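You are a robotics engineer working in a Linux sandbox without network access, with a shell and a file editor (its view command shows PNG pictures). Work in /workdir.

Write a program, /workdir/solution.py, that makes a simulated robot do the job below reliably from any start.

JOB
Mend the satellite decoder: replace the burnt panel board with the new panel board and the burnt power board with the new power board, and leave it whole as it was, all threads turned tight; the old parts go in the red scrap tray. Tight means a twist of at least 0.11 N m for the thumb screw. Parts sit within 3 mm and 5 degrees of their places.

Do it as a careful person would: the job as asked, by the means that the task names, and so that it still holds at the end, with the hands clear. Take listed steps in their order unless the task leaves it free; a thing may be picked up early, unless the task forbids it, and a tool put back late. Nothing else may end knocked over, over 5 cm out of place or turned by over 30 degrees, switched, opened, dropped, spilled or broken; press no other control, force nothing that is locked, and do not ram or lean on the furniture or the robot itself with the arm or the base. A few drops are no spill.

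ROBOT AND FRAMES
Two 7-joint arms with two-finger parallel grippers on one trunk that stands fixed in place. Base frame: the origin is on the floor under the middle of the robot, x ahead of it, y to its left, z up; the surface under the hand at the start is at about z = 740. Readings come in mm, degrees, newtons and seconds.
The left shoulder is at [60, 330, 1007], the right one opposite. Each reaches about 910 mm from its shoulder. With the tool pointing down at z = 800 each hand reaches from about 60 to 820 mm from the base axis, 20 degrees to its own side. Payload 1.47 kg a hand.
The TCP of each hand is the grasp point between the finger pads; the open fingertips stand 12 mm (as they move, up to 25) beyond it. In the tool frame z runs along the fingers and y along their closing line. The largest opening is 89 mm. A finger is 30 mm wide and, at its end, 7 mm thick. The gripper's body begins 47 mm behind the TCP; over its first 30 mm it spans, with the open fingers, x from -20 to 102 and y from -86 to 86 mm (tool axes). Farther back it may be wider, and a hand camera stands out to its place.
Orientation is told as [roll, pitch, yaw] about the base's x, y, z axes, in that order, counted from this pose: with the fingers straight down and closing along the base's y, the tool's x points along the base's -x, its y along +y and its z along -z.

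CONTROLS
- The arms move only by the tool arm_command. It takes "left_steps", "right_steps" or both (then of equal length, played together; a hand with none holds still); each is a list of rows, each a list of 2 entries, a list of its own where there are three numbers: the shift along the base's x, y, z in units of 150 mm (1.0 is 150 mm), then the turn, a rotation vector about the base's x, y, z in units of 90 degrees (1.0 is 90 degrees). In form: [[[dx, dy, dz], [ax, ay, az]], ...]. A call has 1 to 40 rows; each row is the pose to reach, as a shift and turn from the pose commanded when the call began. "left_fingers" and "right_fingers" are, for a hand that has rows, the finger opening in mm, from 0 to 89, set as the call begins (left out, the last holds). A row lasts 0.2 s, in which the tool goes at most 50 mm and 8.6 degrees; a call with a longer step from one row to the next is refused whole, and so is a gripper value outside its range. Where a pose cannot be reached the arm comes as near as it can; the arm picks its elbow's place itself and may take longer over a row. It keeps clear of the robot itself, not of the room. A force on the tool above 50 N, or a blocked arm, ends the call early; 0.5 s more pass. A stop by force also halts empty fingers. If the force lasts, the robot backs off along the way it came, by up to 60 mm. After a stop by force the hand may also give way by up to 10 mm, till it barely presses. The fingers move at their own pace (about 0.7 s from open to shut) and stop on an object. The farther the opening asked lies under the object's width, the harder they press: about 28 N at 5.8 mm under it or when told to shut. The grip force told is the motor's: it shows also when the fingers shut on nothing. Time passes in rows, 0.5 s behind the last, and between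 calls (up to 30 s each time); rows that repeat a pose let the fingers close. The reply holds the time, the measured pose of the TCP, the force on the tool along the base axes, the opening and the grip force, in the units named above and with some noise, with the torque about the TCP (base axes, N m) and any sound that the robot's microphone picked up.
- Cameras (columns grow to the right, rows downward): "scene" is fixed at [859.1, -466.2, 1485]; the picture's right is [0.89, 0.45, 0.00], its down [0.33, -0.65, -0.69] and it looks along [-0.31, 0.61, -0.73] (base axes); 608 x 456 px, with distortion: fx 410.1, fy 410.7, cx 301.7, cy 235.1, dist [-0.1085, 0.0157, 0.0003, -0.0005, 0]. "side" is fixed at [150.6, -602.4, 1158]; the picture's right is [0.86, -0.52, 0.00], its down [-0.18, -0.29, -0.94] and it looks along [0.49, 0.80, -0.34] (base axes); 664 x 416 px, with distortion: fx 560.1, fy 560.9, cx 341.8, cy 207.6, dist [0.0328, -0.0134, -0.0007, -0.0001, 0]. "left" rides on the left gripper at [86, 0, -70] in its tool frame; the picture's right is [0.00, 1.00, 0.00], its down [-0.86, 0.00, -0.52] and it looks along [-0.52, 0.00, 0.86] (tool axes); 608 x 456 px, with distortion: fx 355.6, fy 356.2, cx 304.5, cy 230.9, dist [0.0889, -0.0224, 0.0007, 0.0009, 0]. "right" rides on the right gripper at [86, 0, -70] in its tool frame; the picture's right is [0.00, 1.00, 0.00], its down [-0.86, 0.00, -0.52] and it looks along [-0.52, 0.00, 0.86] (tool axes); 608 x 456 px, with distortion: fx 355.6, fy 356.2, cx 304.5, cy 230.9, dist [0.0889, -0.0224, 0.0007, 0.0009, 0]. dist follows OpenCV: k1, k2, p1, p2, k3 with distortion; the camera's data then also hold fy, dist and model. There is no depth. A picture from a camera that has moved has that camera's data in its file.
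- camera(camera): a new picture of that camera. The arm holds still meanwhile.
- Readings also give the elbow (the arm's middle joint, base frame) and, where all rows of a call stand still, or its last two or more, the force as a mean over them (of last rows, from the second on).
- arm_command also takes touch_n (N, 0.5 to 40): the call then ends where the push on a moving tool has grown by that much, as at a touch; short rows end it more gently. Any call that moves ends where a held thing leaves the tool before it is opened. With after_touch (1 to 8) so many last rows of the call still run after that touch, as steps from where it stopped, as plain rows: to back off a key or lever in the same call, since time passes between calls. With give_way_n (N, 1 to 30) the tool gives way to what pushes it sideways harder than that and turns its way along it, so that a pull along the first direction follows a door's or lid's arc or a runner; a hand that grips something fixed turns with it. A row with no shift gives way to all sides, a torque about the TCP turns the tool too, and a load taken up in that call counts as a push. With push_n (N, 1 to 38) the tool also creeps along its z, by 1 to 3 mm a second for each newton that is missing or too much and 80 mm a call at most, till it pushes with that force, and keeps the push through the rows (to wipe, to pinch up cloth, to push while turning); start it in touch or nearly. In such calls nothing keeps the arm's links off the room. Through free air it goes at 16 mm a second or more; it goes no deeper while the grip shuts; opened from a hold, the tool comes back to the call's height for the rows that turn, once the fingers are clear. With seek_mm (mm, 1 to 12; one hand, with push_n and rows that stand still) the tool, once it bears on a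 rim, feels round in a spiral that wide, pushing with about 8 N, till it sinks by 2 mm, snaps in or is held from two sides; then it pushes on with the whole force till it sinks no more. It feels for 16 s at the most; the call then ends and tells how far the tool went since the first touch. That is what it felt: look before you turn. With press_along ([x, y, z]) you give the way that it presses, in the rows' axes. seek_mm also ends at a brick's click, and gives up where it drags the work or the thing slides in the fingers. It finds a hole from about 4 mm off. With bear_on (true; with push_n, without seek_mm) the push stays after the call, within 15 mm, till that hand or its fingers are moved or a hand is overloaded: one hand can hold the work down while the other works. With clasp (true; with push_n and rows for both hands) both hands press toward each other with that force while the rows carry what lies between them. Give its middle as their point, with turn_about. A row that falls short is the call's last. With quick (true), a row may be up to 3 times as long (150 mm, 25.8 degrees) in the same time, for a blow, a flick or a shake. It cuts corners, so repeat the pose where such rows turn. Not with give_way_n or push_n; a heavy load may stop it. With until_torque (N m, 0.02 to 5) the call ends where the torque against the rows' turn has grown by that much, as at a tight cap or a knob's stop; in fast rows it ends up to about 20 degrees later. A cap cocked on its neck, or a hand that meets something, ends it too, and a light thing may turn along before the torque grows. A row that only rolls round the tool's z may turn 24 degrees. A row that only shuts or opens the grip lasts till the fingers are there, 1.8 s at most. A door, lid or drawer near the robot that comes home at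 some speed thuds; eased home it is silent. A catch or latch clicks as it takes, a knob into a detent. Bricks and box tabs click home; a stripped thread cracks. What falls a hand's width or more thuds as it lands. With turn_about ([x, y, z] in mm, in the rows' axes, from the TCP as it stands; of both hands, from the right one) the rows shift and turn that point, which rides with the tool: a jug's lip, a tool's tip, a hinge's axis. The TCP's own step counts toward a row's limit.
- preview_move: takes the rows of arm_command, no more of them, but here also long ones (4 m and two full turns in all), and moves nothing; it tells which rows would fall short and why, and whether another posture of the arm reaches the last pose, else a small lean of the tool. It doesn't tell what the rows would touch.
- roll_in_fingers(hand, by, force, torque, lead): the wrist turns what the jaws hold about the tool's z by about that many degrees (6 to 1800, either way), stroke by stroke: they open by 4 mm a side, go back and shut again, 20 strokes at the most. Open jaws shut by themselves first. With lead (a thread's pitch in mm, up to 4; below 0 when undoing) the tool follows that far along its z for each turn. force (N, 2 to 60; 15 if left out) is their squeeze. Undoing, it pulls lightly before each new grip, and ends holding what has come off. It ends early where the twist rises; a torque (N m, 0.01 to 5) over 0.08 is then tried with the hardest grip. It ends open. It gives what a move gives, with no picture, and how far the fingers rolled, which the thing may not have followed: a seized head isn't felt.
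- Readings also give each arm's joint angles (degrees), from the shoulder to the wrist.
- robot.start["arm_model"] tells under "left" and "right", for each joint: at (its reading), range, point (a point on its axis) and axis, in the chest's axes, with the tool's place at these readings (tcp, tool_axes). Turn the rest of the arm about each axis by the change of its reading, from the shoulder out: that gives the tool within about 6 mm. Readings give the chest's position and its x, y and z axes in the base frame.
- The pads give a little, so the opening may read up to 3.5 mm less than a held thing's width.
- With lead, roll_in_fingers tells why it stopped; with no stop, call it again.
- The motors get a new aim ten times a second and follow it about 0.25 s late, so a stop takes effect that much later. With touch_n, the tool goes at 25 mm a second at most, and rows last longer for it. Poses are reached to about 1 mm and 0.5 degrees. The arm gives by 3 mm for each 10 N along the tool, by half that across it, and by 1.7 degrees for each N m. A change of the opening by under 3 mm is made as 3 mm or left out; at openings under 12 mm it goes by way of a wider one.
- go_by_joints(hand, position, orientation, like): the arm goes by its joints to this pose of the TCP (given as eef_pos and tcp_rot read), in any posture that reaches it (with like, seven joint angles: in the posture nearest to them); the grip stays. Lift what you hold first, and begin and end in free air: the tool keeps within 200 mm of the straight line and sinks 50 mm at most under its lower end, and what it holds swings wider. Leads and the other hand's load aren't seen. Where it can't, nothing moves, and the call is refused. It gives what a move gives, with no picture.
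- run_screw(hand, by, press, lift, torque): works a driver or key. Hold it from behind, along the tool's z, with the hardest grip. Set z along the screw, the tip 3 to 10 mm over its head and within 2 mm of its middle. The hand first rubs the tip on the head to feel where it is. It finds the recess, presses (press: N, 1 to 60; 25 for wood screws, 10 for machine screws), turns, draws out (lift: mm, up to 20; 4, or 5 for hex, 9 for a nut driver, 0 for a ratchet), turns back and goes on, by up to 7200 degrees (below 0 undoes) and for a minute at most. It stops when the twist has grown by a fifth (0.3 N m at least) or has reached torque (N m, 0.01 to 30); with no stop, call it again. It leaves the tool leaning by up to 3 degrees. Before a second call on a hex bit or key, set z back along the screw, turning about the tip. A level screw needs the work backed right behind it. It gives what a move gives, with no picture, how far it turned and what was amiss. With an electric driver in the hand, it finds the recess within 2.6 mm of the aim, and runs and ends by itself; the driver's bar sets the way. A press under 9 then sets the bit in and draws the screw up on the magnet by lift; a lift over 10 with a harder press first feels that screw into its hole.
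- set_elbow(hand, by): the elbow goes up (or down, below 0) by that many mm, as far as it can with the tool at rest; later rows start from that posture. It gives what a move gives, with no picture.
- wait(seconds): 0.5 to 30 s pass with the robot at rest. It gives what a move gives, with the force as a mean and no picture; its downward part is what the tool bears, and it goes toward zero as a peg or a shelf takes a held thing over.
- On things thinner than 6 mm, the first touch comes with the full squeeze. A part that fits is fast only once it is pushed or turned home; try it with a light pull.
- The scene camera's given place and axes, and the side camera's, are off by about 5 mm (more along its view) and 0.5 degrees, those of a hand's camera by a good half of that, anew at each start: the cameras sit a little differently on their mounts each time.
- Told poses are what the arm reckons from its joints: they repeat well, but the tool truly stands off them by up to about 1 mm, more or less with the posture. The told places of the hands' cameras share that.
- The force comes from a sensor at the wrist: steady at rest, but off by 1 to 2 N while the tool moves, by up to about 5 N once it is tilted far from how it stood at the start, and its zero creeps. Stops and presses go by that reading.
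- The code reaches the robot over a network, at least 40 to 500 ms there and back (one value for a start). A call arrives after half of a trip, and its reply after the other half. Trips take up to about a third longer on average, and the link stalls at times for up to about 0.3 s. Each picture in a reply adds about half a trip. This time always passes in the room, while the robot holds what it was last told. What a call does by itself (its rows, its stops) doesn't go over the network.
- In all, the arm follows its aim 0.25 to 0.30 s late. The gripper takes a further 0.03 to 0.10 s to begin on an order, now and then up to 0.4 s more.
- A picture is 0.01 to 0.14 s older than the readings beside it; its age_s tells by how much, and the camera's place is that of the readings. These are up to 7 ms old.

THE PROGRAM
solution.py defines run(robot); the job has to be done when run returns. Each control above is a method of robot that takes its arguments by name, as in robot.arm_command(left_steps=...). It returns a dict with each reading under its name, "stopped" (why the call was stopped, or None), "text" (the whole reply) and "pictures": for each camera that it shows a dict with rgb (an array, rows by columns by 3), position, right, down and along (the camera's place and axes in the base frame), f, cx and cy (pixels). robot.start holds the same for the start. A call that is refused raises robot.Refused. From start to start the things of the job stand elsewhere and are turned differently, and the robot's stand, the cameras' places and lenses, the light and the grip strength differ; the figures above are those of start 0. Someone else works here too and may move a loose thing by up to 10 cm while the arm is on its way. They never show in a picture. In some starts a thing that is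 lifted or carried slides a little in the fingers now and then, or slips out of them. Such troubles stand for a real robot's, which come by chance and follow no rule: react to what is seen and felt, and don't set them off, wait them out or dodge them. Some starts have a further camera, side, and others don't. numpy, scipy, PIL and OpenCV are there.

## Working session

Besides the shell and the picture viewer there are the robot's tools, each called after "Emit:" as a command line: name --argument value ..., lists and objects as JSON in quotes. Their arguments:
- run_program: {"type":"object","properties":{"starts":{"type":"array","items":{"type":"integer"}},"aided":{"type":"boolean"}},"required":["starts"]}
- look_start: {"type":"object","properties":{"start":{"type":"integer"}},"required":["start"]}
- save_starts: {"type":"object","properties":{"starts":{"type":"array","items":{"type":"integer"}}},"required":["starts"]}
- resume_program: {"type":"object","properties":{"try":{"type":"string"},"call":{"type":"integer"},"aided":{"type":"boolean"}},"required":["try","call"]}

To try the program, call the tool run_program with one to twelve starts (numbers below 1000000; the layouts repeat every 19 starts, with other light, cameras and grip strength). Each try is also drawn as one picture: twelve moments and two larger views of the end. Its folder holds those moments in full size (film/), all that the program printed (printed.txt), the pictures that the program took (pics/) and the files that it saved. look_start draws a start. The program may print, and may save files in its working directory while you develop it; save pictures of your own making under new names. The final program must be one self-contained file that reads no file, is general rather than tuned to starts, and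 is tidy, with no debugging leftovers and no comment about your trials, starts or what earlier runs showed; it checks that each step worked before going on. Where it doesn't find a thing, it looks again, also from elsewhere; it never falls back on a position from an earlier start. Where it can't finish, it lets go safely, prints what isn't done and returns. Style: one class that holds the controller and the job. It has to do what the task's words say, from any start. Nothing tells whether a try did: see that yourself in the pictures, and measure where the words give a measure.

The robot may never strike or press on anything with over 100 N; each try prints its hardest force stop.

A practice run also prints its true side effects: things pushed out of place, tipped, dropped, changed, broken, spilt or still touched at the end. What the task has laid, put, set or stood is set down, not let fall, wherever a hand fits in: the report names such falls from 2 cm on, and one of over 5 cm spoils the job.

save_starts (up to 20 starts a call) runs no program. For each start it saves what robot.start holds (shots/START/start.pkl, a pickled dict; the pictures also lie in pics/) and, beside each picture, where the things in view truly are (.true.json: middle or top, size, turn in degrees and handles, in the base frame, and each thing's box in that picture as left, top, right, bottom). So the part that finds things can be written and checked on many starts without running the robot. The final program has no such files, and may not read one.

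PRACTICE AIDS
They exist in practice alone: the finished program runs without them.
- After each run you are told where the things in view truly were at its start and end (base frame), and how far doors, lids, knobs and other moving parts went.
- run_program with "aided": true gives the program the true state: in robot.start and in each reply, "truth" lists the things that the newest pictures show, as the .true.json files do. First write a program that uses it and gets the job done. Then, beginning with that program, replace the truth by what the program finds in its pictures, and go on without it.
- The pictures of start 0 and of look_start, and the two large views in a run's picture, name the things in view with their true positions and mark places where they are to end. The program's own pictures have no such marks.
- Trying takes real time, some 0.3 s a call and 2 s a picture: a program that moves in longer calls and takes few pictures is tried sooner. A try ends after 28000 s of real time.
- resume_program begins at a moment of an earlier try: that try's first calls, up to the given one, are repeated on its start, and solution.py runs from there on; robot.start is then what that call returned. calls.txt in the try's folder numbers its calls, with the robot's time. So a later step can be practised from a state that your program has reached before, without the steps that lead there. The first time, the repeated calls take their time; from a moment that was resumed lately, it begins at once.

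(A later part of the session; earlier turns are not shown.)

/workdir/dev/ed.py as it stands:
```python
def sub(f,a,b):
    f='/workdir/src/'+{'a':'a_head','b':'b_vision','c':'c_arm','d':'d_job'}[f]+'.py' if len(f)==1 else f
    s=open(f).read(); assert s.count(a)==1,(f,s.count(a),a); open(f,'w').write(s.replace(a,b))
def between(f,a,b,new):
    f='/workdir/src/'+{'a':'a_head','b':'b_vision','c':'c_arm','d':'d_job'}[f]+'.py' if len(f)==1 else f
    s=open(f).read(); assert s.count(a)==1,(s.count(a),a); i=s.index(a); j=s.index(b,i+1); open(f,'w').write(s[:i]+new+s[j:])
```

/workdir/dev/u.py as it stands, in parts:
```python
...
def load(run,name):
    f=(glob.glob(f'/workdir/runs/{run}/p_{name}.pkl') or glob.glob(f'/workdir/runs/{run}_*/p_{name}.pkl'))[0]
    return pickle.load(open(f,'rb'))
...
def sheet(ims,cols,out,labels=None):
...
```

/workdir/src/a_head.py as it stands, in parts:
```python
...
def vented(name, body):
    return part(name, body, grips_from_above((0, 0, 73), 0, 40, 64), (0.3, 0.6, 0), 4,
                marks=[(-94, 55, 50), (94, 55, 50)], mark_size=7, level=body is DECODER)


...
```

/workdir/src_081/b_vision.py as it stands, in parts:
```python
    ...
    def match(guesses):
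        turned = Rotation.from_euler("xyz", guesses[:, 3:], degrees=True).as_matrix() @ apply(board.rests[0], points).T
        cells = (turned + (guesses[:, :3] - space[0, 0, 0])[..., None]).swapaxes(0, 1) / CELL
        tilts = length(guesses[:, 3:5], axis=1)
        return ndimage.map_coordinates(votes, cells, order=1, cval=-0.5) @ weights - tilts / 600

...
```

View /workdir/v/a.png

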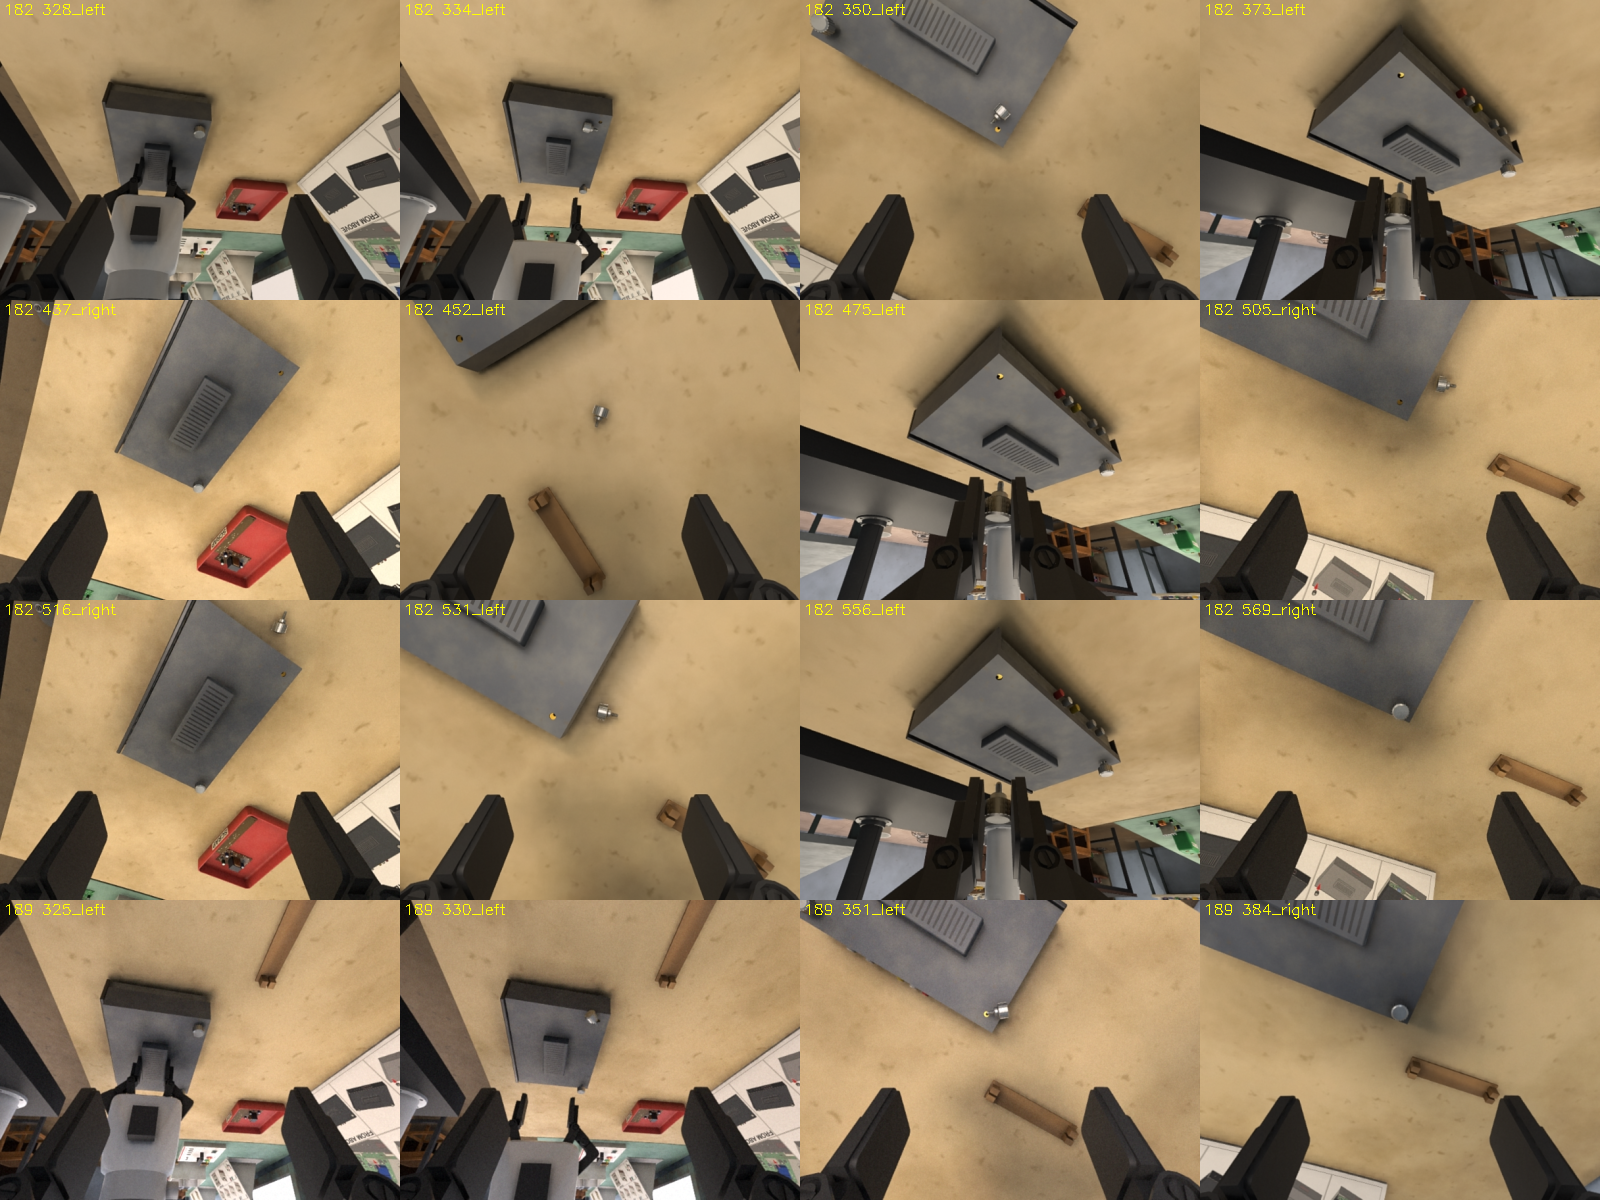

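```bash
cd /workdir && cat > /tmp/s.py <<'E'
import sys; sys.path.insert(0,'/workdir/dev')
from u import *
L=[('182','350_left',198,129),('182','452_left',59,38),('182','531_left',153,116),('182','505_right',200,102),('182','437_right',281,72),('189','351_left',187,114),('182','373_left',200,195),('182','475_left',198,195),('182','556_left',198,195),('189','374_left',198,195),('182','363_left',200,115),('182','464_left',200,115)]
ims=[]
for s,n,x,y in L:
    im=np.pad(cv2.imread(f'/workdir/runs/083_start{s}/pics/{n}.png'),((60,60),(60,60),(0,0))); x=int(x*1.52)+60;y=int(y*1.52)+60
    j=json.load(open(f'/workdir/runs/083_start{s}/pics/{n}.json')); print(s,n,np.round(j['position']),np.round(j['along'],2))
    r=20 if len(ims)<6 else 45
    ims.append(cv2.resize(im[y-r:y+r,x-r:x+r],(300,300),interpolation=cv2.INTER_CUBIC))
sheet(ims,6,'a',[l[0]+' '+l[1] for l in L])
E
python /tmp/s.py; cat dev/wrap.py
```

```text
182 350_left [ 493.  106. 1048.] [ 0.15  0.08 -0.98]
182 452_left [ 440.  225. 1001.] [ 0.09  0.15 -0.98]
182 531_left [ 487.  149. 1001.] [ 0.15  0.09 -0.98]
182 505_right [ 438.   81. 1016.] [ 0.47  0.21 -0.86]
182 437_right [ 390.  126. 1085.] [ 0.26 -0.45 -0.85]
189 351_left [ 499.   80. 1048.] [ 0.15  0.09 -0.98]
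182 373_left [600. 202. 946.] [-0.59 -0.58 -0.56]
182 475_left [603. 204. 946.] [-0.6  -0.58 -0.56]
182 556_left [603. 202. 946.] [-0.59 -0.58 -0.56]
189 374_left [600. 158. 947.] [-0.59 -0.58 -0.56]
182 363_left [ 463.  245. 1002.] [ 0.    0.18 -0.98]
182 464_left [ 463.  246. 1002.] [-0.    0.18 -0.98]


# ======================= development wrapper =======================
import pickle, time, sys, base64, zlib, traceback
np.set_printoptions(precision=1, suppress=True, linewidth=200)
LOG = open("log.txt", "w")
def log(*a): print(*a, file=LOG, flush=True)
def desc(P): return f"{P[:3,3]} yaw {yaw_of(P):.1f} tilt {turn_of(turn(z=-yaw_of(P))@P)[:2]}"
def stack():
    f = sys._getframe(2); n = []
    while f and f.f_code.co_name != 'attempt':
        if f.f_code.co_name not in ('command', 'follow'): n.append(f.f_code.co_name)
        f = f.f_back
    return '>'.join(n[::-1][-3:])
class Spy:
    def __init__(s, r): s.r = r; s.start = r.start; s.Refused = r.Refused; s.n = FIRST; s.truth = {}
    mender = None; busy = False
    def drop(s, a):
        h = 'left' if 'left_steps' in a else 'right'; rows = a[h + '_steps']; item = s.mender.held.get(h); f = sys._getframe(); names = []
        while f: names.append(f.f_code.co_name); f = f.f_back
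        if s.busy or item is None or len(rows) < 7 or 'clear_hands' in names or not {'carry', 'slide_cover'} & set(names): return False
        key = next((k for k in DROPS if k.replace('_', ' ') in item.name and DROPS[k] > 0), None)
        if key is None or RNG.random() > (0.15 if 'hand_over' in names else 0.45 if key == "cover" else 0.7 if key == "link_plug" else 0.45): return False
        DROPS[key] -= 1; k = int(RNG.integers(1, len(rows))); s.busy = True
        if 'seat' in names and key != 'cover': k = max(k, int(RNG.integers(1, len(rows))))
        s.arm_command(**{h + '_steps': rows[:k]}); z = [[[0, 0, 0], [0, 0, 0]]]
        s.arm_command(**{h + '_steps': z * 3, h + '_fingers': item.grip.width + 10})
        s.arm_command(**{h + '_steps': [[[0, 0, 0.2], [0, 0, 0]]] * 2})
        s.dropped = s.arm_command(**{h + '_steps': z, h + '_fingers': item.grip.shut}); s.busy = False
        log('DROP', s.n, item.name, k, len(rows)); return True
    def __getattr__(s, name):
        def call(**a):
            if name == 'arm_command' and s.drop(a): return s.dropped
            try: o = getattr(s.r, name)(**a)
            except s.Refused as e: s.n += 1; log(s.n, stack(), 'REFUSED', e); raise
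            s.n += 1
            if name == 'camera': log(s.n, 'pic', a['camera'])
            else:
                h = a.get('hand') or ('left' if 'left_steps' in a else 'right')
                extra = [l for l in o['text'].split('\n') if not l.startswith(('left_', 'right_', 'chest', 'clock', 'left joints', 'right joints', 'stopped', 'stops so'))]
                st = (o['stopped'] or '').replace('the force on the tool changed by as much as was asked', 'TOUCH')
                log(s.n, f"t{o['clock']:.0f}", stack(), h[0], *o[h+'_eef_pos'], '|', *np.round(o[h+'_tcp_rot']).astype(int), 'F', *o[h+'_wrist_force'], 'Tz', o[h+'_wrist_torque'][2], 'w', o[h+'_grip_width'], round(o[h+'_grasp_force']), 'q', round(o[h+'_joint angles'][2]), round(o[h+'_joint angles'][6]), 'TOUCH' if 'TOUCH' in st else st[:200], *extra)
            t = o.get('truth') or []
            seen = {}
            for x in (t['things'] if isinstance(t, dict) else t):
                if x.get('centre'): seen.setdefault(x['name'], []).append((*x['centre'], x.get('yaw'), x.get('tilt')))
            for k, v in seen.items():
                if not set(v) <= s.truth.get(k, set()): log('      T', k, v); s.truth[k] = set(v)
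            return o
        return call
def keep(kind, views, things):
    vs = [SimpleNamespace(**{**vars(v), 'image': np.clip(v.image, 0, 255).astype(np.uint8), 'open': v.open > .5}) for v in views]
    open(f'f_{SPY.n:03d}.pkl', 'wb').write(zlib.compress(pickle.dumps((kind, vs, things)), 1))
_fit, _recognise = fit, recognise
def fit(views, things, *a):
    before = [t.pose.copy() for t in things]; eyes = [v.eye.copy() for v in views]
    m = _fit(views, things, *a); who = sys._getframe(1).f_code.co_name
    if 'recognise' not in who:
        for t, b in zip(things, before):
            t.before = b
            if t.slack is not FIXED: d = inverse(b) @ t.pose; log('   fit', who, f'{t.score:.2f}', desc(t.pose), 'moved', d[:3, 3], turn_of(d))
        for v, e in zip(views, eyes): v.before = e
        if who == 'calibrate': log('   mount', m[:3, 3], turn_of(m) * 10)
        if who == 'measure': log('   rel', desc(inverse(things[1].pose) @ things[0].pose))
        keep(who, views, things)
    return m
_fallen, _plug = recognise_fallen, recognise_plug
def recognise_plug(*a): return recognise(*a, f=_plug)
def recognise_fallen(*a): return recognise(*a, f=_fallen)
def recognise(views, item, poses, *a, f=_recognise):
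    t0 = time.process_time(); t = f(views, item, poses, *a); view = views[0]; t.starts = poses; t.scenery = a[0]
    log('   recognise', item.name, len(views), f'{time.process_time()-t0:.0f}s', t and (f'{t.score:.2f} {speckle(view, item, t.pose):.2f} ' + desc(t.pose)))
    keep(item.name, views, [t] if t else []); return t
_screw, _glints = recognise_screw, glints
def recognise_screw(view, point, scenery):
    P = _screw(view, point, scenery); log('   screw', point, None if P is None else (P[:3,3], round(yaw_of(P)), round(P[2,0]))); keep('screw', [view], (point, scenery, P)); return P
def glints(views, scenery, elsewhere):
    G = list(_glints(views, scenery, elsewhere)); log('   glints', *G[:6]); keep('glints', views, (scenery, elsewhere)); return G
class Stop(Exception): pass
class Dev(Mender):
    first = troubles = 0
    def steps(s): return super().steps()[s.first:LAST]
    def attempt(s, name, *a):
        names = [x[0] for x in Mender.steps(s)]
        if name in names[:-1]:
            st = {k: v for k, v in vars(s).items() if k != 'robot'}; st['first'] = names.index(name); st['troubles'] = 0
            open(f'state_{SPY.n}.pkl', 'wb').write(zlib.compress(pickle.dumps(st), 1))
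        log('=====', name, SPY.n)
        def action(*b):
            try: a[0](*b)
            except Exception as e: log('!!!!!', SPY.n, repr(e)); raise
        try: action(*a[1:]); ok = True
        except (RuntimeError, ValueError, s.robot.Refused): ok = False
        s.troubles += not ok
        if s.troubles > TROUBLES: raise Stop
        return ok
def run(robot):
    global SPY
    SPY = Spy(robot)
    if STATE:
        m = Dev.__new__(Dev); vars(m).update(pickle.loads(zlib.decompress(base64.b64decode(STATE)))); m.robot = SPY
        fresh = Mender.__new__(Mender); arm_of_ = globals()['arm_of']; globals()['arm_of'] = lambda *a: None; Mender.__init__(fresh, SPY)
        for k, v in vars(fresh).items(): vars(m).setdefault(k, v)
        m.boards = m.parts[4:]
        for old, new in zip(m.parts, fresh.parts):
            for k, v in vars(new).items():
                if k not in vars(old) or k not in ("pose", "view", "inside", "grip", "in_hand") and not (k == 'shape' and old is m.case): setattr(old, k, v)
    else: m = Dev(SPY)
    SPY.mender = m; globals()['RNG'] = np.random.default_rng(int(abs(sum(robot.start['right_joint angles']) * 10 + sum(robot.start['left_eef_pos']) * 70)) + SEED)
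    try: m.mend()
    except Stop: print('stopped')
    except Exception: log(traceback.format_exc()); print(traceback.format_exc()[-120:])
    print('clock', m.reading['clock'], 'calls', SPY.n)
```

View /workdir/v/a.png

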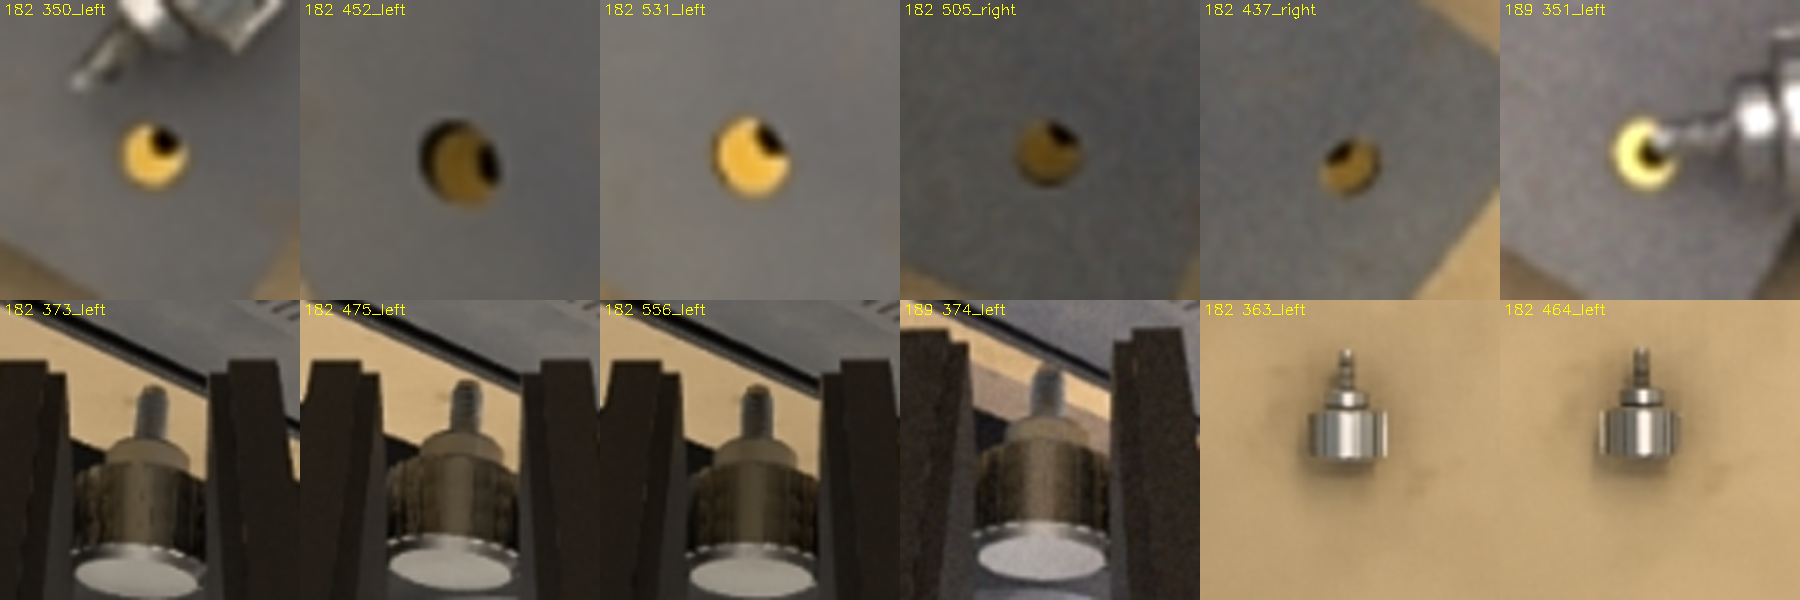

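```bash
cd /workdir && cat > dev/bias.py <<'E'
import sys,re,glob,numpy as np
np.set_printoptions(precision=2,suppress=True,linewidth=200)
def rel(T):
    b=T['decoder base'][0]; a=np.radians(b[3]); R=np.array([[np.cos(a),np.sin(a)],[-np.sin(a),np.cos(a)]])
    c=T['vented cover'][0]; S=sorted([tuple(R@(np.array(s[:2])-b[:2])) for s in T['thumb screw']])
    if len(S)!=2: return None
    S=np.array(S); return np.r_[R@(np.array(c[:2])-b[:2]),S.mean(0),np.linalg.norm(S[1]-S[0]),S[1,1]-S[0,1]]
A={k:[] for k in ('start','before','after','end')}
for f in sorted(sum([glob.glob(f'/workdir/runs/{r}_*/log.txt') for r in sys.argv[1:]],[])):
    T={};ph=None;got={};rels=[]
    for l in open(f):
        m=re.match(r'\s+T (.*?) (\[.*)',l)
        if m:
            v=eval(m[2])
            if m[1]!='thumb screw' or len(v)==2: T[m[1]]=v
        if l.startswith('====='):
            ph=l[6:]
            if ph.startswith('take the cover off') and 'start' not in got: got['start']=rel(T)
            if ph.startswith('tighten thumb screw 1') and 'after' not in got: got['after']=rel(T)
            if ph.startswith('put the decoder back') and 'end' not in got: got['end']=rel(T)
        if ph and ph.startswith('put the cover back'):
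            if 'seat>lower' in l: got['before']=rel(T)
            if l.strip().startswith('rel'): rels.append(l.strip()[:36])
    if len(got)==4 and all(v is not None for v in got.values()):
        print(f.split('/')[3],got['before'],got['after'][:2],rels[-1])
        for k in A:
            if abs(got[k][4]-196)<3 and abs(got[k][3]-58)<4: A[k].append(got[k])
for k,v in A.items(): print(k,len(v),np.mean(v,0),np.std(v,0))
E
python dev/bias.py 064 074 081
```

```text
064_start132 [  0.    1.    0.   57.5 196.   -1. ] [-1.  1.] rel [-0.2  0.8 -1.1] yaw -0.1 tilt [
064_start134 [  0.    0.   -0.5  56.5 195.   -1. ] [0. 2.] rel [-0.6  1.6 -1. ] yaw 0.1 tilt [ 
064_start135 [  0.   1.   0.  58. 196.  -0.] [-1.  2.] rel [ 0.1  1.3 -1.3] yaw -0.1 tilt [
064_start137 [  0.    1.   -1.   57.5 196.    1. ] [0. 2.] rel [ 0.4  1.  -1. ] yaw -0.1 tilt [
064_start138 [ -0.02   1.    -0.49  56.5  195.02   0.4 ] [-1.03  1.98] rel [ 0.3  1.4 -1.6] yaw 0.0 tilt [ 
064_start139 [  1.   -0.    1.5  57.  197.   -0. ] [0.98 1.02] rel [-0.5  2.  -0.6] yaw 0.2 tilt [0
064_start140 [ -1.   2.  -1.  58. 196.  -0.] [0. 1.] rel [-0.3  1.5 -0.8] yaw 0.0 tilt [ 
064_start141 [  1.     1.     2.    57.5  196.02  -3.  ] [-1.03  1.98] rel [-0.6  1.5 -1.2] yaw -0.0 tilt [
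064_start142 [  0.98   1.02   1.    57.03 196.04  -0.58] [-1.03  1.98] rel [-0.2  1.1 -1.5] yaw -0.1 tilt [
064_start143 [  0.     1.     1.    58.   196.04  -4.  ] [-0.02  1.  ] rel [ 0.2  0.5 -0.9] yaw -0.1 tilt [
074_start156 [  0.    2.    0.5  59.5 195.   -1. ] [-1.  2.] rel [-1.1  1.7 -0.8] yaw -0.3 tilt [
074_start157 [  0.   2.   0.  58. 196.  -0.] [0. 2.] rel [-0.1  1.7 -1.3] yaw 0.0 tilt [ 
074_start158 [ -1.02   0.98  -0.99  56.99 196.04  -0.58] [-0.03  2.  ] rel [ 0.3  1.5 -1.3] yaw -0.1 tilt [
074_start159 [  0.     1.     1.    57.   196.01  -2.  ] [-0.02  1.  ] rel [-0.8  1.  -1.1] yaw -0.2 tilt [
074_start160 [  0.    1.   -0.5  57.5 195.   -1. ] [1. 2.] rel [ 0.5  1.7 -1.3] yaw -0.1 tilt [
074_start161 [  0.     1.     0.    58.5  196.02  -3.  ] [0. 2.] rel [-0.3  1.4 -1.3] yaw -0.1 tilt [
074_start163 [ -0.02   1.    -0.02  58.51 196.02   0.42] [-0.03  2.  ] rel [-0.5  1.7 -1.1] yaw 0.0 tilt [ 
074_start164 [  1.     1.     1.    57.5  196.02  -3.  ] [0. 3.] rel [-0.4  2.3 -1.2] yaw -0.5 tilt [
074_start165 [  0.98   1.02   0.98  58.53 196.02   0.42] [0.96 2.02] rel [-0.4  1.5 -0.7] yaw 0.1 tilt [ 
074_start166 [  0.     0.     0.01  56.51 196.02   0.42] [-1.02  0.98] rel [ 0.   0.9 -1.1] yaw -0.1 tilt [
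074_start167 [  0.     1.     1.    58.5  196.02  -3.  ] [-0.03  2.  ] rel [ 0.1  1.4 -1.2] yaw -0.2 tilt [
081_start168 [ -0.05   3.     0.47  59.02 195.04  -0.6 ] [-0.03  2.  ] rel [-1.1  1.  -0.8] yaw -0.2 tilt [
081_start169 [  1.     2.     1.    59.   196.01  -2.  ] [1. 1.] rel [-0.5  0.9 -0.9] yaw -0.1 tilt [
081_start170 [ -0.02   1.    -0.49  57.   197.04  -0.56] [-1.03  1.98] rel [ 0.3  1.5 -1.1] yaw -0.1 tilt [
081_start171 [  0.05   3.     1.54  59.48 195.    -4.4 ] [0. 2.] rel [-0.6  1.4 -1. ] yaw 0.1 tilt [ 
081_start172 [ -1.    -0.02  -1.    57.49 196.02   0.42] [-1.02  0.98] rel [-0.3  0.9 -1.3] yaw -0.2 tilt [
081_start173 [ -1.   2.   0.  58. 196.  -0.] [0. 2.] rel [ 0.3  1.2 -1.4] yaw -0.1 tilt [
081_start174 [  0.96   2.02  -0.04  59.51 196.06  -1.58] [-0.03  2.  ] rel [-0.5  1.4 -0.9] yaw -0.0 tilt [
081_start175 [  0.   1.   0.  58. 196.  -0.] [0. 2.] rel [-0.3  1.5 -1.2] yaw -0.1 tilt [
081_start176 [ -0.02   1.     0.5   57.02 195.04  -0.6 ] [-0.02  1.  ] rel [ 0.8  0.8 -1.4] yaw -0.4 tilt [
081_start177 [  1.    -0.     1.5   56.5  195.02  -3.  ] [0. 1.] rel [ 0.5  0.9 -1.3] yaw -0.0 tilt [
081_start178 [ -0.03   1.     0.01  57.04 196.09   0.84] [0.96 1.03] rel [-0.4  0.8 -1.2] yaw 0.2 tilt [0
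081_start179 [ -1.   1.  -1.  58. 196.  -0.] [1. 2.] rel [ 0.9  1.6 -1.3] yaw 0.1 tilt [ 
start 33 [  0.     0.48   0.06  57.52 196.    -0.06] [0.   0.5  0.55 0.38 0.   0.95]
before 33 [  0.09   1.15   0.24  57.78 195.84  -0.97] [0.62 0.74 0.83 0.88 0.52 1.44]
after 31 [ -0.11   1.68   0.08  57.55 195.99  -0.19] [0.69 0.53 0.6  0.43 0.18 1.3 ]
end 33 [ -0.01   1.28  -0.06  57.51 196.02   0.16] [0.65 0.56 0.49 0.39 0.04 1.08]
```

```bash
cd /workdir && cat > /tmp/e.py <<'E'
from ed import *
sub('a','(0.3, 0.6, 0), 4,','(0.3, 0, 0), 4,')
E
PYTHONPATH=$PYTHONPATH:/workdir/dev python /tmp/e.py; grep -n "0.3, 0, 0" src/*.py; python build.py dev
```

```text
src/a_head.py:237:    return part(name, body, grips_from_above((0, 0, 73), 0, 40, 64), (0.3, 0, 0), 4,
```

Emit:
run_program --starts '[182,189,136,192,193,194,195,196,197,198,199,200]' --aided true

```text
start 182: the program ran to its end; ended at 914 s after 360 calls; force stops 0; side effects: none; picture: runs/084_start182/film.png
truly, at the start (base frame, mm): decoder base middle [567.0, 87.0, 763.0], turned -63.0 degrees; new power board middle [471.0, 303.0, 752.0], turned 156.0 degrees; new panel board middle [627.0, 281.0, 744.0], turned 9.0 degrees; vented cover middle [567.0, 87.0, 774.0], turned -63.0 degrees; thumb screw middle [574.0, 200.0, 789.0], turned -63.0 degrees; thumb screw middle [662.0, 26.0, 789.0], turned -63.0 degrees; red scrap tray top [700.0, -210.0, 744.0], turned -90.0 degrees
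truly, at the end (base frame, mm): decoder base middle [566.0, 86.0, 763.0], turned -63.0 degrees; new power board middle [556.0, 143.0, 766.0], turned -63.0 degrees; new panel board middle [521.0, 63.0, 765.0], turned -63.0 degrees; vented cover middle [568.0, 87.0, 774.0], turned -63.0 degrees; thumb screw middle [573.0, 200.0, 789.0], turned -63.0 degrees; thumb screw middle [662.0, 25.0, 789.0], turned -58.0 degrees; burnt panel board middle [650.0, -191.0, 748.0], turned -91.0 degrees; burnt power board middle [700.0, -189.0, 756.0], turned 90.0 degrees; red scrap tray top [700.0, -210.0, 744.0], turned -90.0 degrees; control board middle [440.0, -595.0, 756.0], turned -90.0 degrees
The decoder is mended.
clock 914.2 calls 360

start 189: the program ran to its end; ended at 998 s after 375 calls; force stops 0; side effects: none; picture: runs/084_start189/film.png
truly, at the start (base frame, mm): decoder base middle [581.0, -36.0, 763.0], turned -39.0 degrees; new power board middle [688.0, 138.0, 752.0], turned -179.0 degrees; new panel board middle [500.0, 295.0, 744.0], turned 134.0 degrees; vented cover middle [581.0, -36.0, 774.0], turned -39.0 degrees; thumb screw middle [541.0, 70.0, 789.0], turned -39.0 degrees; thumb screw middle [693.0, -53.0, 789.0], turned -39.0 degrees; red scrap tray top [750.0, -360.0, 744.0], turned -90.0 degrees
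truly, at the end (base frame, mm): decoder base middle [582.0, -36.0, 763.0], turned -39.0 degrees; new power board middle [551.0, 12.0, 766.0], turned -39.0 degrees; new panel board middle [551.0, -76.0, 765.0], turned -39.0 degrees; vented cover middle [583.0, -35.0, 774.0], turned -39.0 degrees; thumb screw middle [542.0, 70.0, 789.0], turned -35.0 degrees; thumb screw middle [695.0, -53.0, 789.0], turned -34.0 degrees; burnt panel board middle [704.0, -340.0, 748.0], turned -91.0 degrees; burnt power board middle [752.0, -340.0, 756.0], turned -90.0 degrees; red scrap tray top [750.0, -360.0, 744.0], turned -90.0 degrees
The decoder is mended.
clock 998.3 calls 375

start 136: the program ran to its end; ended at 2234 s after 858 calls; force stops 0; side effects: sat panel old on the floor; picture: runs/084_start136/film.png
truly, at the start (base frame, mm): decoder base middle [556.0, -96.0, 763.0], turned -20.0 degrees; new power board middle [669.0, 104.0, 752.0], turned -152.0 degrees; new panel board middle [554.0, 94.0, 744.0], turned -135.0 degrees; vented cover middle [557.0, -96.0, 774.0], turned -20.0 degrees; thumb screw middle [484.0, -9.0, 789.0], turned -20.0 degrees; thumb screw middle [668.0, -75.0, 789.0], turned -20.0 degrees; red scrap tray top [700.0, -360.0, 744.0], turned -90.0 degrees
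truly, at the end (base frame, mm): decoder base middle [395.0, -82.0, 763.0], turned -90.0 degrees; new power board middle [669.0, 104.0, 752.0], turned -152.0 degrees; new panel board middle [554.0, 94.0, 744.0], turned -135.0 degrees; vented cover middle [570.0, -83.0, 764.0], turned -91.0 degrees; link plug middle [482.0, -258.0, 745.0], turned -90.0 degrees; thumb screw middle [629.0, 14.0, 779.0], turned -54.0 degrees; thumb screw middle [626.0, -181.0, 779.0], turned -50.0 degrees; red scrap tray top [700.0, -360.0, 744.0], turned -90.0 degrees; scrap tray middle [700.0, -360.0, 754.0], turned -90.0 degrees
Not done: put the burnt panel board in the tray; fit the new panel board; put the link plug back; put the burnt power board in the tray; fit the new power board; put the cover back; tighten thumb screw 1; tighten thumb screw 2; put the decoder back where it stood; draw the hands clear
clock 2234.3 calls 858

start 192: the program ran to its end; ended at 964 s after 361 calls; force stops 0; side effects: none; picture: runs/084_start192/film.png
truly, at the start (base frame, mm): decoder base middle [513.0, 69.0, 763.0], turned -108.0 degrees; new power board middle [703.0, 297.0, 752.0], turned -31.0 degrees; new panel board middle [699.0, 139.0, 744.0], turned -148.0 degrees; vented cover middle [513.0, 69.0, 774.0], turned -108.0 degrees; thumb screw middle [598.0, 144.0, 789.0], turned -108.0 degrees; thumb screw middle [537.0, -42.0, 789.0], turned -108.0 degrees; red scrap tray top [650.0, -260.0, 744.0], turned -90.0 degrees; scrap tray middle [650.0, -260.0, 754.0], turned -90.0 degrees
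truly, at the end (base frame, mm): decoder base middle [513.0, 70.0, 763.0], turned -108.0 degrees; new power board middle [546.0, 117.0, 766.0], turned -108.0 degrees; new panel board middle [464.0, 86.0, 765.0], turned -108.0 degrees; vented cover middle [514.0, 70.0, 774.0], turned -108.0 degrees; thumb screw middle [598.0, 146.0, 789.0], turned -107.0 degrees; thumb screw middle [537.0, -41.0, 789.0], turned -110.0 degrees; burnt panel board middle [612.0, -284.0, 748.0], turned -87.0 degrees; burnt power board middle [650.0, -212.0, 756.0], turned 0.0 degrees; red scrap tray top [650.0, -260.0, 744.0], turned -90.0 degrees; scrap tray middle [650.0, -260.0, 754.0], turned -90.0 degrees; control board middle [390.0, -645.0, 756.0], turned -90.0 degrees
The decoder is mended.
clock 963.8 calls 361

start 193: the program ran to its end; ended at 996 s after 388 calls; force stops 0; side effects: none; picture: runs/084_start193/film.png
truly, at the start (base frame, mm): decoder base middle [556.0, -96.0, 763.0], turned -20.0 degrees; new power board middle [669.0, 104.0, 752.0], turned -152.0 degrees; new panel board middle [554.0, 94.0, 744.0], turned -135.0 degrees; vented cover middle [557.0, -96.0, 774.0], turned -20.0 degrees; thumb screw middle [484.0, -9.0, 789.0], turned -20.0 degrees; thumb screw middle [668.0, -75.0, 789.0], turned -20.0 degrees; red scrap tray top [700.0, -360.0, 744.0], turned -90.0 degrees
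truly, at the end (base frame, mm): decoder base middle [559.0, -95.0, 763.0], turned -19.0 degrees; new power board middle [514.0, -60.0, 766.0], turned -19.0 degrees; new panel board middle [543.0, -143.0, 765.0], turned -19.0 degrees; vented cover middle [560.0, -94.0, 774.0], turned -20.0 degrees; thumb screw middle [486.0, -8.0, 789.0], turned -21.0 degrees; thumb screw middle [671.0, -73.0, 789.0], turned -16.0 degrees; burnt panel board middle [670.0, -340.0, 748.0], turned -90.0 degrees; burnt power board middle [730.0, -340.0, 756.0], turned -90.0 degrees; red scrap tray top [700.0, -360.0, 744.0], turned -90.0 degrees; scrap tray middle [700.0, -360.0, 754.0], turned -90.0 degrees
The decoder is mended.
clock 996.2 calls 388

start 194: the program ran to its end; ended at 855 s after 365 calls; force stops 0; side effects: none; picture: runs/084_start194/film.png
truly, at the start (base frame, mm): decoder base middle [546.0, 47.0, 763.0], turned -111.0 degrees; new power board middle [423.0, 366.0, 752.0], turned -24.0 degrees; new panel board middle [647.0, 348.0, 744.0], turned 20.0 degrees; vented cover middle [547.0, 46.0, 774.0], turned -111.0 degrees; thumb screw middle [635.0, 118.0, 789.0], turned -111.0 degrees; thumb screw middle [565.0, -65.0, 789.0], turned -111.0 degrees; red scrap tray top [700.0, -210.0, 744.0], turned -90.0 degrees; scrap tray middle [700.0, -210.0, 754.0], turned -90.0 degrees
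truly, at the end (base frame, mm): decoder base middle [546.0, 49.0, 763.0], turned -111.0 degrees; new power board middle [581.0, 95.0, 766.0], turned -111.0 degrees; new panel board middle [498.0, 68.0, 765.0], turned -111.0 degrees; vented cover middle [547.0, 48.0, 774.0], turned -111.0 degrees; thumb screw middle [635.0, 120.0, 789.0], turned -112.0 degrees; thumb screw middle [565.0, -63.0, 789.0], turned -107.0 degrees; burnt panel board middle [653.0, -190.0, 748.0], turned -91.0 degrees; burnt power board middle [701.0, -190.0, 756.0], turned 90.0 degrees; red scrap tray top [700.0, -210.0, 744.0], turned -90.0 degrees; control board middle [440.0, -595.0, 756.0], turned -90.0 degrees
The decoder is mended.
clock 854.7 calls 365

start 195: the program ran to its end; ended at 1123 s after 527 calls; force stops 0; side effects: none; picture: runs/084_start195/film.png
truly, at the start (base frame, mm): decoder base middle [567.0, 71.0, 763.0], turned -141.0 degrees; new power board middle [337.0, 193.0, 752.0], turned -149.0 degrees; new panel board middle [636.0, 350.0, 744.0], turned 27.0 degrees; vented cover middle [568.0, 70.0, 774.0], turned -141.0 degrees; thumb screw middle [680.0, 88.0, 789.0], turned -141.0 degrees; thumb screw middle [528.0, -36.0, 789.0], turned -141.0 degrees; red scrap tray top [650.0, -260.0, 744.0], turned -90.0 degrees; scrap tray middle [650.0, -260.0, 754.0], turned -90.0 degrees
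truly, at the end (base frame, mm): decoder base middle [568.0, 70.0, 763.0], turned -141.0 degrees; new power board middle [621.0, 91.0, 766.0], turned -141.0 degrees; new panel board middle [536.0, 110.0, 765.0], turned -141.0 degrees; vented cover middle [568.0, 69.0, 774.0], turned -141.0 degrees; thumb screw middle [680.0, 87.0, 789.0], turned -138.0 degrees; thumb screw middle [528.0, -37.0, 789.0], turned 5.0 degrees; burnt panel board middle [633.0, -282.0, 748.0], turned -91.0 degrees; burnt power board middle [681.0, -282.0, 756.0], turned 90.0 degrees; red scrap tray top [650.0, -260.0, 744.0], turned -90.0 degrees; scrap tray middle [650.0, -260.0, 754.0], turned -90.0 degrees; control board middle [390.0, -645.0, 756.0], turned -90.0 degrees
The decoder is mended.
clock 1122.6 calls 527

start 196: the program ran to its end; ended at 843 s after 361 calls; force stops 0; side effects: none; picture: runs/084_start196/film.png
truly, at the start (base frame, mm): decoder base middle [638.0, -5.0, 763.0], turned -77.0 degrees; new power board middle [419.0, 126.0, 752.0], turned 32.0 degrees; new panel board middle [613.0, 257.0, 744.0], turned 57.0 degrees; vented cover middle [638.0, -5.0, 774.0], turned -77.0 degrees; thumb screw middle [671.0, 104.0, 789.0], turned -77.0 degrees; thumb screw middle [716.0, -87.0, 789.0], turned -77.0 degrees; red scrap tray top [650.0, -260.0, 744.0], turned -90.0 degrees; decoder leaflet middle [867.0, 88.0, 873.0], turned -92.0 degrees
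truly, at the end (base frame, mm): decoder base middle [637.0, -3.0, 763.0], turned -77.0 degrees; new power board middle [642.0, 54.0, 766.0], turned -77.0 degrees; new panel board middle [588.0, -14.0, 765.0], turned -77.0 degrees; vented cover middle [639.0, -4.0, 774.0], turned -77.0 degrees; thumb screw middle [671.0, 105.0, 789.0], turned -76.0 degrees; thumb screw middle [716.0, -86.0, 789.0], turned -75.0 degrees; burnt panel board middle [605.0, -283.0, 748.0], turned -90.0 degrees; burnt power board middle [649.0, -214.0, 761.0], turned 1.0 degrees; red scrap tray top [650.0, -260.0, 744.0], turned -90.0 degrees; scrap tray middle [650.0, -260.0, 754.0], turned -90.0 degrees; control board middle [390.0, -645.0, 756.0], turned -90.0 degrees
The decoder is mended.
clock 842.6 calls 361

start 197: the program ran to its end; ended at 874 s after 355 calls; force stops 0; side effects: none; picture: runs/084_start197/film.png
truly, at the start (base frame, mm): decoder base middle [576.0, 82.0, 763.0], turned -94.0 degrees; new power board middle [662.0, 350.0, 752.0], turned -29.0 degrees; new panel board middle [313.0, 255.0, 744.0], turned -28.0 degrees; vented cover middle [577.0, 82.0, 774.0], turned -94.0 degrees; thumb screw middle [640.0, 176.0, 789.0], turned -94.0 degrees; thumb screw middle [627.0, -19.0, 789.0], turned -94.0 degrees; red scrap tray top [650.0, -260.0, 744.0], turned -90.0 degrees
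truly, at the end (base frame, mm): decoder base middle [575.0, 83.0, 763.0], turned -94.0 degrees; new power board middle [595.0, 137.0, 766.0], turned -94.0 degrees; new panel board middle [523.0, 86.0, 765.0], turned -94.0 degrees; vented cover middle [576.0, 83.0, 774.0], turned -93.0 degrees; thumb screw middle [638.0, 177.0, 789.0], turned -91.0 degrees; thumb screw middle [626.0, -18.0, 789.0], turned -88.0 degrees; burnt panel board middle [599.0, -242.0, 748.0], turned -90.0 degrees; burnt power board middle [649.0, -310.0, 756.0], turned 1.0 degrees; red scrap tray top [650.0, -260.0, 744.0], turned -90.0 degrees; scrap tray middle [650.0, -260.0, 754.0], turned -90.0 degrees; control board middle [390.0, -645.0, 756.0], turned -90.0 degrees
The decoder is mended.
clock 873.5 calls 355

start 198: the program ran to its end; ended at 845 s after 362 calls; force stops 0; side effects: none; picture: runs/084_start198/film.png
truly, at the start (base frame, mm): decoder base middle [621.0, 140.0, 763.0], turned -124.0 degrees; new power board middle [423.0, 182.0, 752.0], turned 113.0 degrees; new panel board middle [679.0, 433.0, 744.0], turned 68.0 degrees; vented cover middle [622.0, 140.0, 774.0], turned -124.0 degrees; thumb screw middle [724.0, 189.0, 789.0], turned -124.0 degrees; thumb screw middle [615.0, 26.0, 789.0], turned -124.0 degrees; red scrap tray top [650.0, -210.0, 744.0], turned -90.0 degrees; scrap tray middle [650.0, -210.0, 754.0], turned -90.0 degrees
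truly, at the end (base frame, mm): decoder base middle [623.0, 141.0, 763.0], turned -123.0 degrees; new power board middle [667.0, 177.0, 766.0], turned -123.0 degrees; new panel board middle [580.0, 169.0, 765.0], turned -123.0 degrees; vented cover middle [624.0, 141.0, 774.0], turned -124.0 degrees; thumb screw middle [725.0, 191.0, 789.0], turned -119.0 degrees; thumb screw middle [616.0, 28.0, 789.0], turned -117.0 degrees; burnt panel board middle [603.0, -233.0, 748.0], turned -92.0 degrees; burnt power board middle [650.0, -161.0, 756.0], turned 0.0 degrees; red scrap tray top [650.0, -210.0, 744.0], turned -90.0 degrees; control board middle [390.0, -595.0, 756.0], turned -90.0 degrees; scrap tray middle [650.0, -210.0, 754.0], turned -90.0 degrees; fence unit panel middle [565.0, -650.0, 766.0], turned -90.0 degrees
The decoder is mended.
clock 844.8 calls 362

start 199: the program ran to its end; ended at 885 s after 375 calls; force stops 0; side effects: none; picture: runs/084_start199/film.png
truly, at the start (base frame, mm): decoder base middle [515.0, -5.0, 763.0], turned -76.0 degrees; new power board middle [507.0, 449.0, 752.0], turned 38.0 degrees; new panel board middle [444.0, 244.0, 745.0], turned -25.0 degrees; vented cover middle [515.0, -5.0, 774.0], turned -76.0 degrees; thumb screw middle [547.0, 103.0, 789.0], turned -76.0 degrees; thumb screw middle [594.0, -87.0, 789.0], turned -76.0 degrees; red scrap tray top [650.0, -310.0, 744.0], turned -90.0 degrees; scrap tray middle [650.0, -310.0, 754.0], turned -90.0 degrees
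truly, at the end (base frame, mm): decoder base middle [513.0, -6.0, 763.0], turned -77.0 degrees; new power board middle [517.0, 51.0, 766.0], turned -77.0 degrees; new panel board middle [463.0, -18.0, 765.0], turned -77.0 degrees; vented cover middle [514.0, -5.0, 774.0], turned -77.0 degrees; thumb screw middle [547.0, 103.0, 789.0], turned -74.0 degrees; thumb screw middle [591.0, -88.0, 789.0], turned -71.0 degrees; burnt panel board middle [604.0, -331.0, 748.0], turned -90.0 degrees; burnt power board middle [650.0, -262.0, 756.0], turned 0.0 degrees; red scrap tray top [650.0, -310.0, 744.0], turned -90.0 degrees; scrap tray middle [650.0, -310.0, 754.0], turned -90.0 degrees
The decoder is mended.
clock 885.4 calls 375

start 200: the program ran to its end; ended at 1050 s after 447 calls; force stops 0; side effects: none; picture: runs/084_start200/film.png
truly, at the start (base frame, mm): decoder base middle [604.0, 33.0, 763.0], turned -49.0 degrees; new power board middle [450.0, 481.0, 752.0], turned 42.0 degrees; new panel board middle [419.0, 274.0, 744.0], turned 156.0 degrees; vented cover middle [604.0, 33.0, 774.0], turned -49.0 degrees; thumb screw middle [583.0, 144.0, 789.0], turned -49.0 degrees; thumb screw middle [711.0, -4.0, 789.0], turned -49.0 degrees; red scrap tray top [700.0, -260.0, 744.0], turned -90.0 degrees; scrap tray middle [700.0, -260.0, 754.0], turned -90.0 degrees
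truly, at the end (base frame, mm): decoder base middle [604.0, 31.0, 763.0], turned -49.0 degrees; new power board middle [580.0, 83.0, 766.0], turned -49.0 degrees; new panel board middle [565.0, -2.0, 765.0], turned -49.0 degrees; vented cover middle [604.0, 32.0, 774.0], turned -49.0 degrees; thumb screw middle [583.0, 143.0, 789.0], turned -45.0 degrees; thumb screw middle [711.0, -6.0, 789.0], turned -44.0 degrees; burnt panel board middle [653.0, -239.0, 748.0], turned -91.0 degrees; burnt power board middle [700.0, -234.0, 759.0], turned -111.0 degrees; red scrap tray top [701.0, -259.0, 744.0], turned -90.0 degrees; control board middle [440.0, -645.0, 756.0], turned -90.0 degrees; scrap tray middle [701.0, -259.0, 754.0], turned -90.0 degrees
The decoder is mended.
clock 1049.4 calls 447
```

```bash
cd /workdir; python dev/rep.py 084 | cut -c1-420; python dev/bias.py 084; grep -n "=====" runs/084_start136/log.txt | head -12
```

```text
084_start136 Not done: put the burn | 
     137 SLIP burnt panel board (153 -199 z-199 y1 t39) 205 OP UNSEEN; 270 OP UNSEEN; 335 OP UNSEEN; 400 OP UNSEEN; 465 OP UNSEEN; 530 OP UNSEEN; 595 OP UNSEEN; 660 OP UNSEEN; 725 OP UNSEEN; 790 OP UNSEEN; 855 OP UNSEEN;
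084_start182 The decoder is mended. |
084_start189 The decoder is mended. |
084_start192 The decoder is mended. |
084_start193 The decoder is mended. | 
     139 SLIP burnt panel board (231 142 z4 y12 t90)
084_start194 The decoder is mended. |
084_start195 The decoder is mended. | 241 left NOHOLD NW; 363 screw's head is not between fingers; 400 screw's head is not between fingers; 430 screw LAY;
084_start196 The decoder is mended. |
084_start197 The decoder is mended. |
084_start198 The decoder is mended. |
084_start199 The decoder is mended. | 
     122 SLIP link plug (176 -1 z5 y0 t21)
084_start200 The decoder is mended. | 
     202 SLIP link plug (139 55 z10 y-11 t180) 218 LP UP; 239 LP UP; 
     293 SLIP burnt power board (213 132 z17 y21 t153)
084_start182 [  0.98   1.02  -0.49  57.   195.01   1.4 ] [-0.03  2.  ] rel [-0.5  1.7 -1. ] yaw 0.0 tilt [ 
084_start189 [ -0.02   1.    -0.02  58.51 196.06  -1.58] [-0.02  1.  ] rel [-0.6  0.8 -1. ] yaw 0.1 tilt [ 
084_start192 [  0.    1.    0.   57.5 196.   -1. ] [0. 1.] rel [-0.4  1.  -1. ] yaw 0.1 tilt [ 
084_start193 [ -0.03   2.    -0.05  60.01 196.04  -0.58] [-0.02  1.  ] rel [-0.5  0.5 -0.8] yaw -0.2 tilt [
084_start194 [  1.    2.    0.5  58.5 195.   -1. ] [0. 2.] rel [-0.   1.4 -1.2] yaw -0.1 tilt [
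084_start195 [  1.   1.   1.  59. 196.  -0.] [1. 1.] rel [ 0.3  0.9 -1.2] yaw 0.0 tilt [ 
084_start196 [  1.   -0.    1.   56.5 196.   -1. ] [0.98 1.02] rel [ 1.2  1.  -1.4] yaw 0.0 tilt [ 
084_start197 [ -0.03   2.    -0.54  59.5  195.02   0.4 ] [0.96 2.02] rel [-0.3  1.2 -1. ] yaw 0.1 tilt [ 
084_start198 [  0.    1.    1.   58.5 196.   -1. ] [0. 1.] rel [-0.3  0.9 -1.5] yaw 0.1 tilt [ 
084_start199 [  0.98   1.02  -0.01  58.01 196.04  -0.58] [-0.03  2.  ] rel [ 0.2  1.2 -1.3] yaw 0.1 tilt [ 
084_start200 [  0.    0.    0.   57.5 196.   -1. ] [0. 1.] rel [-0.1  1.2 -1.5] yaw -0.2 tilt [
start 11 [  0.     0.55   0.36  57.55 196.    -0.67] [0.01 0.5  0.48 0.4  0.   0.91]
before 11 [  0.44   1.09   0.22  58.23 195.74  -0.54] [0.5  0.67 0.55 1.01 0.45 0.8 ]
after 10 [  0.18   1.4    0.2   57.36 196.02  -0.25] [0.39 0.49 0.4  0.23 0.02 1.3 ]
end 11 [  0.26   1.1    0.    57.33 196.03  -0.02] [0.62 0.66 0.01 0.38 0.03 1.06]
1:===== find the decoder 0
18:===== bring the decoder within reach of both hands 9
64:===== set up the left camera 37
65:===== set up the right camera 37
82:===== take the cover off 51
168:===== pull the link plug 103
207:===== put the burnt panel board in the tray 125
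228:===== draw the hands clear 137
234:===== put the burnt panel board in the tray 141
308:===== draw the hands clear 205
312:===== put the burnt panel board in the tray 208
384:===== draw the hands clear 270
```

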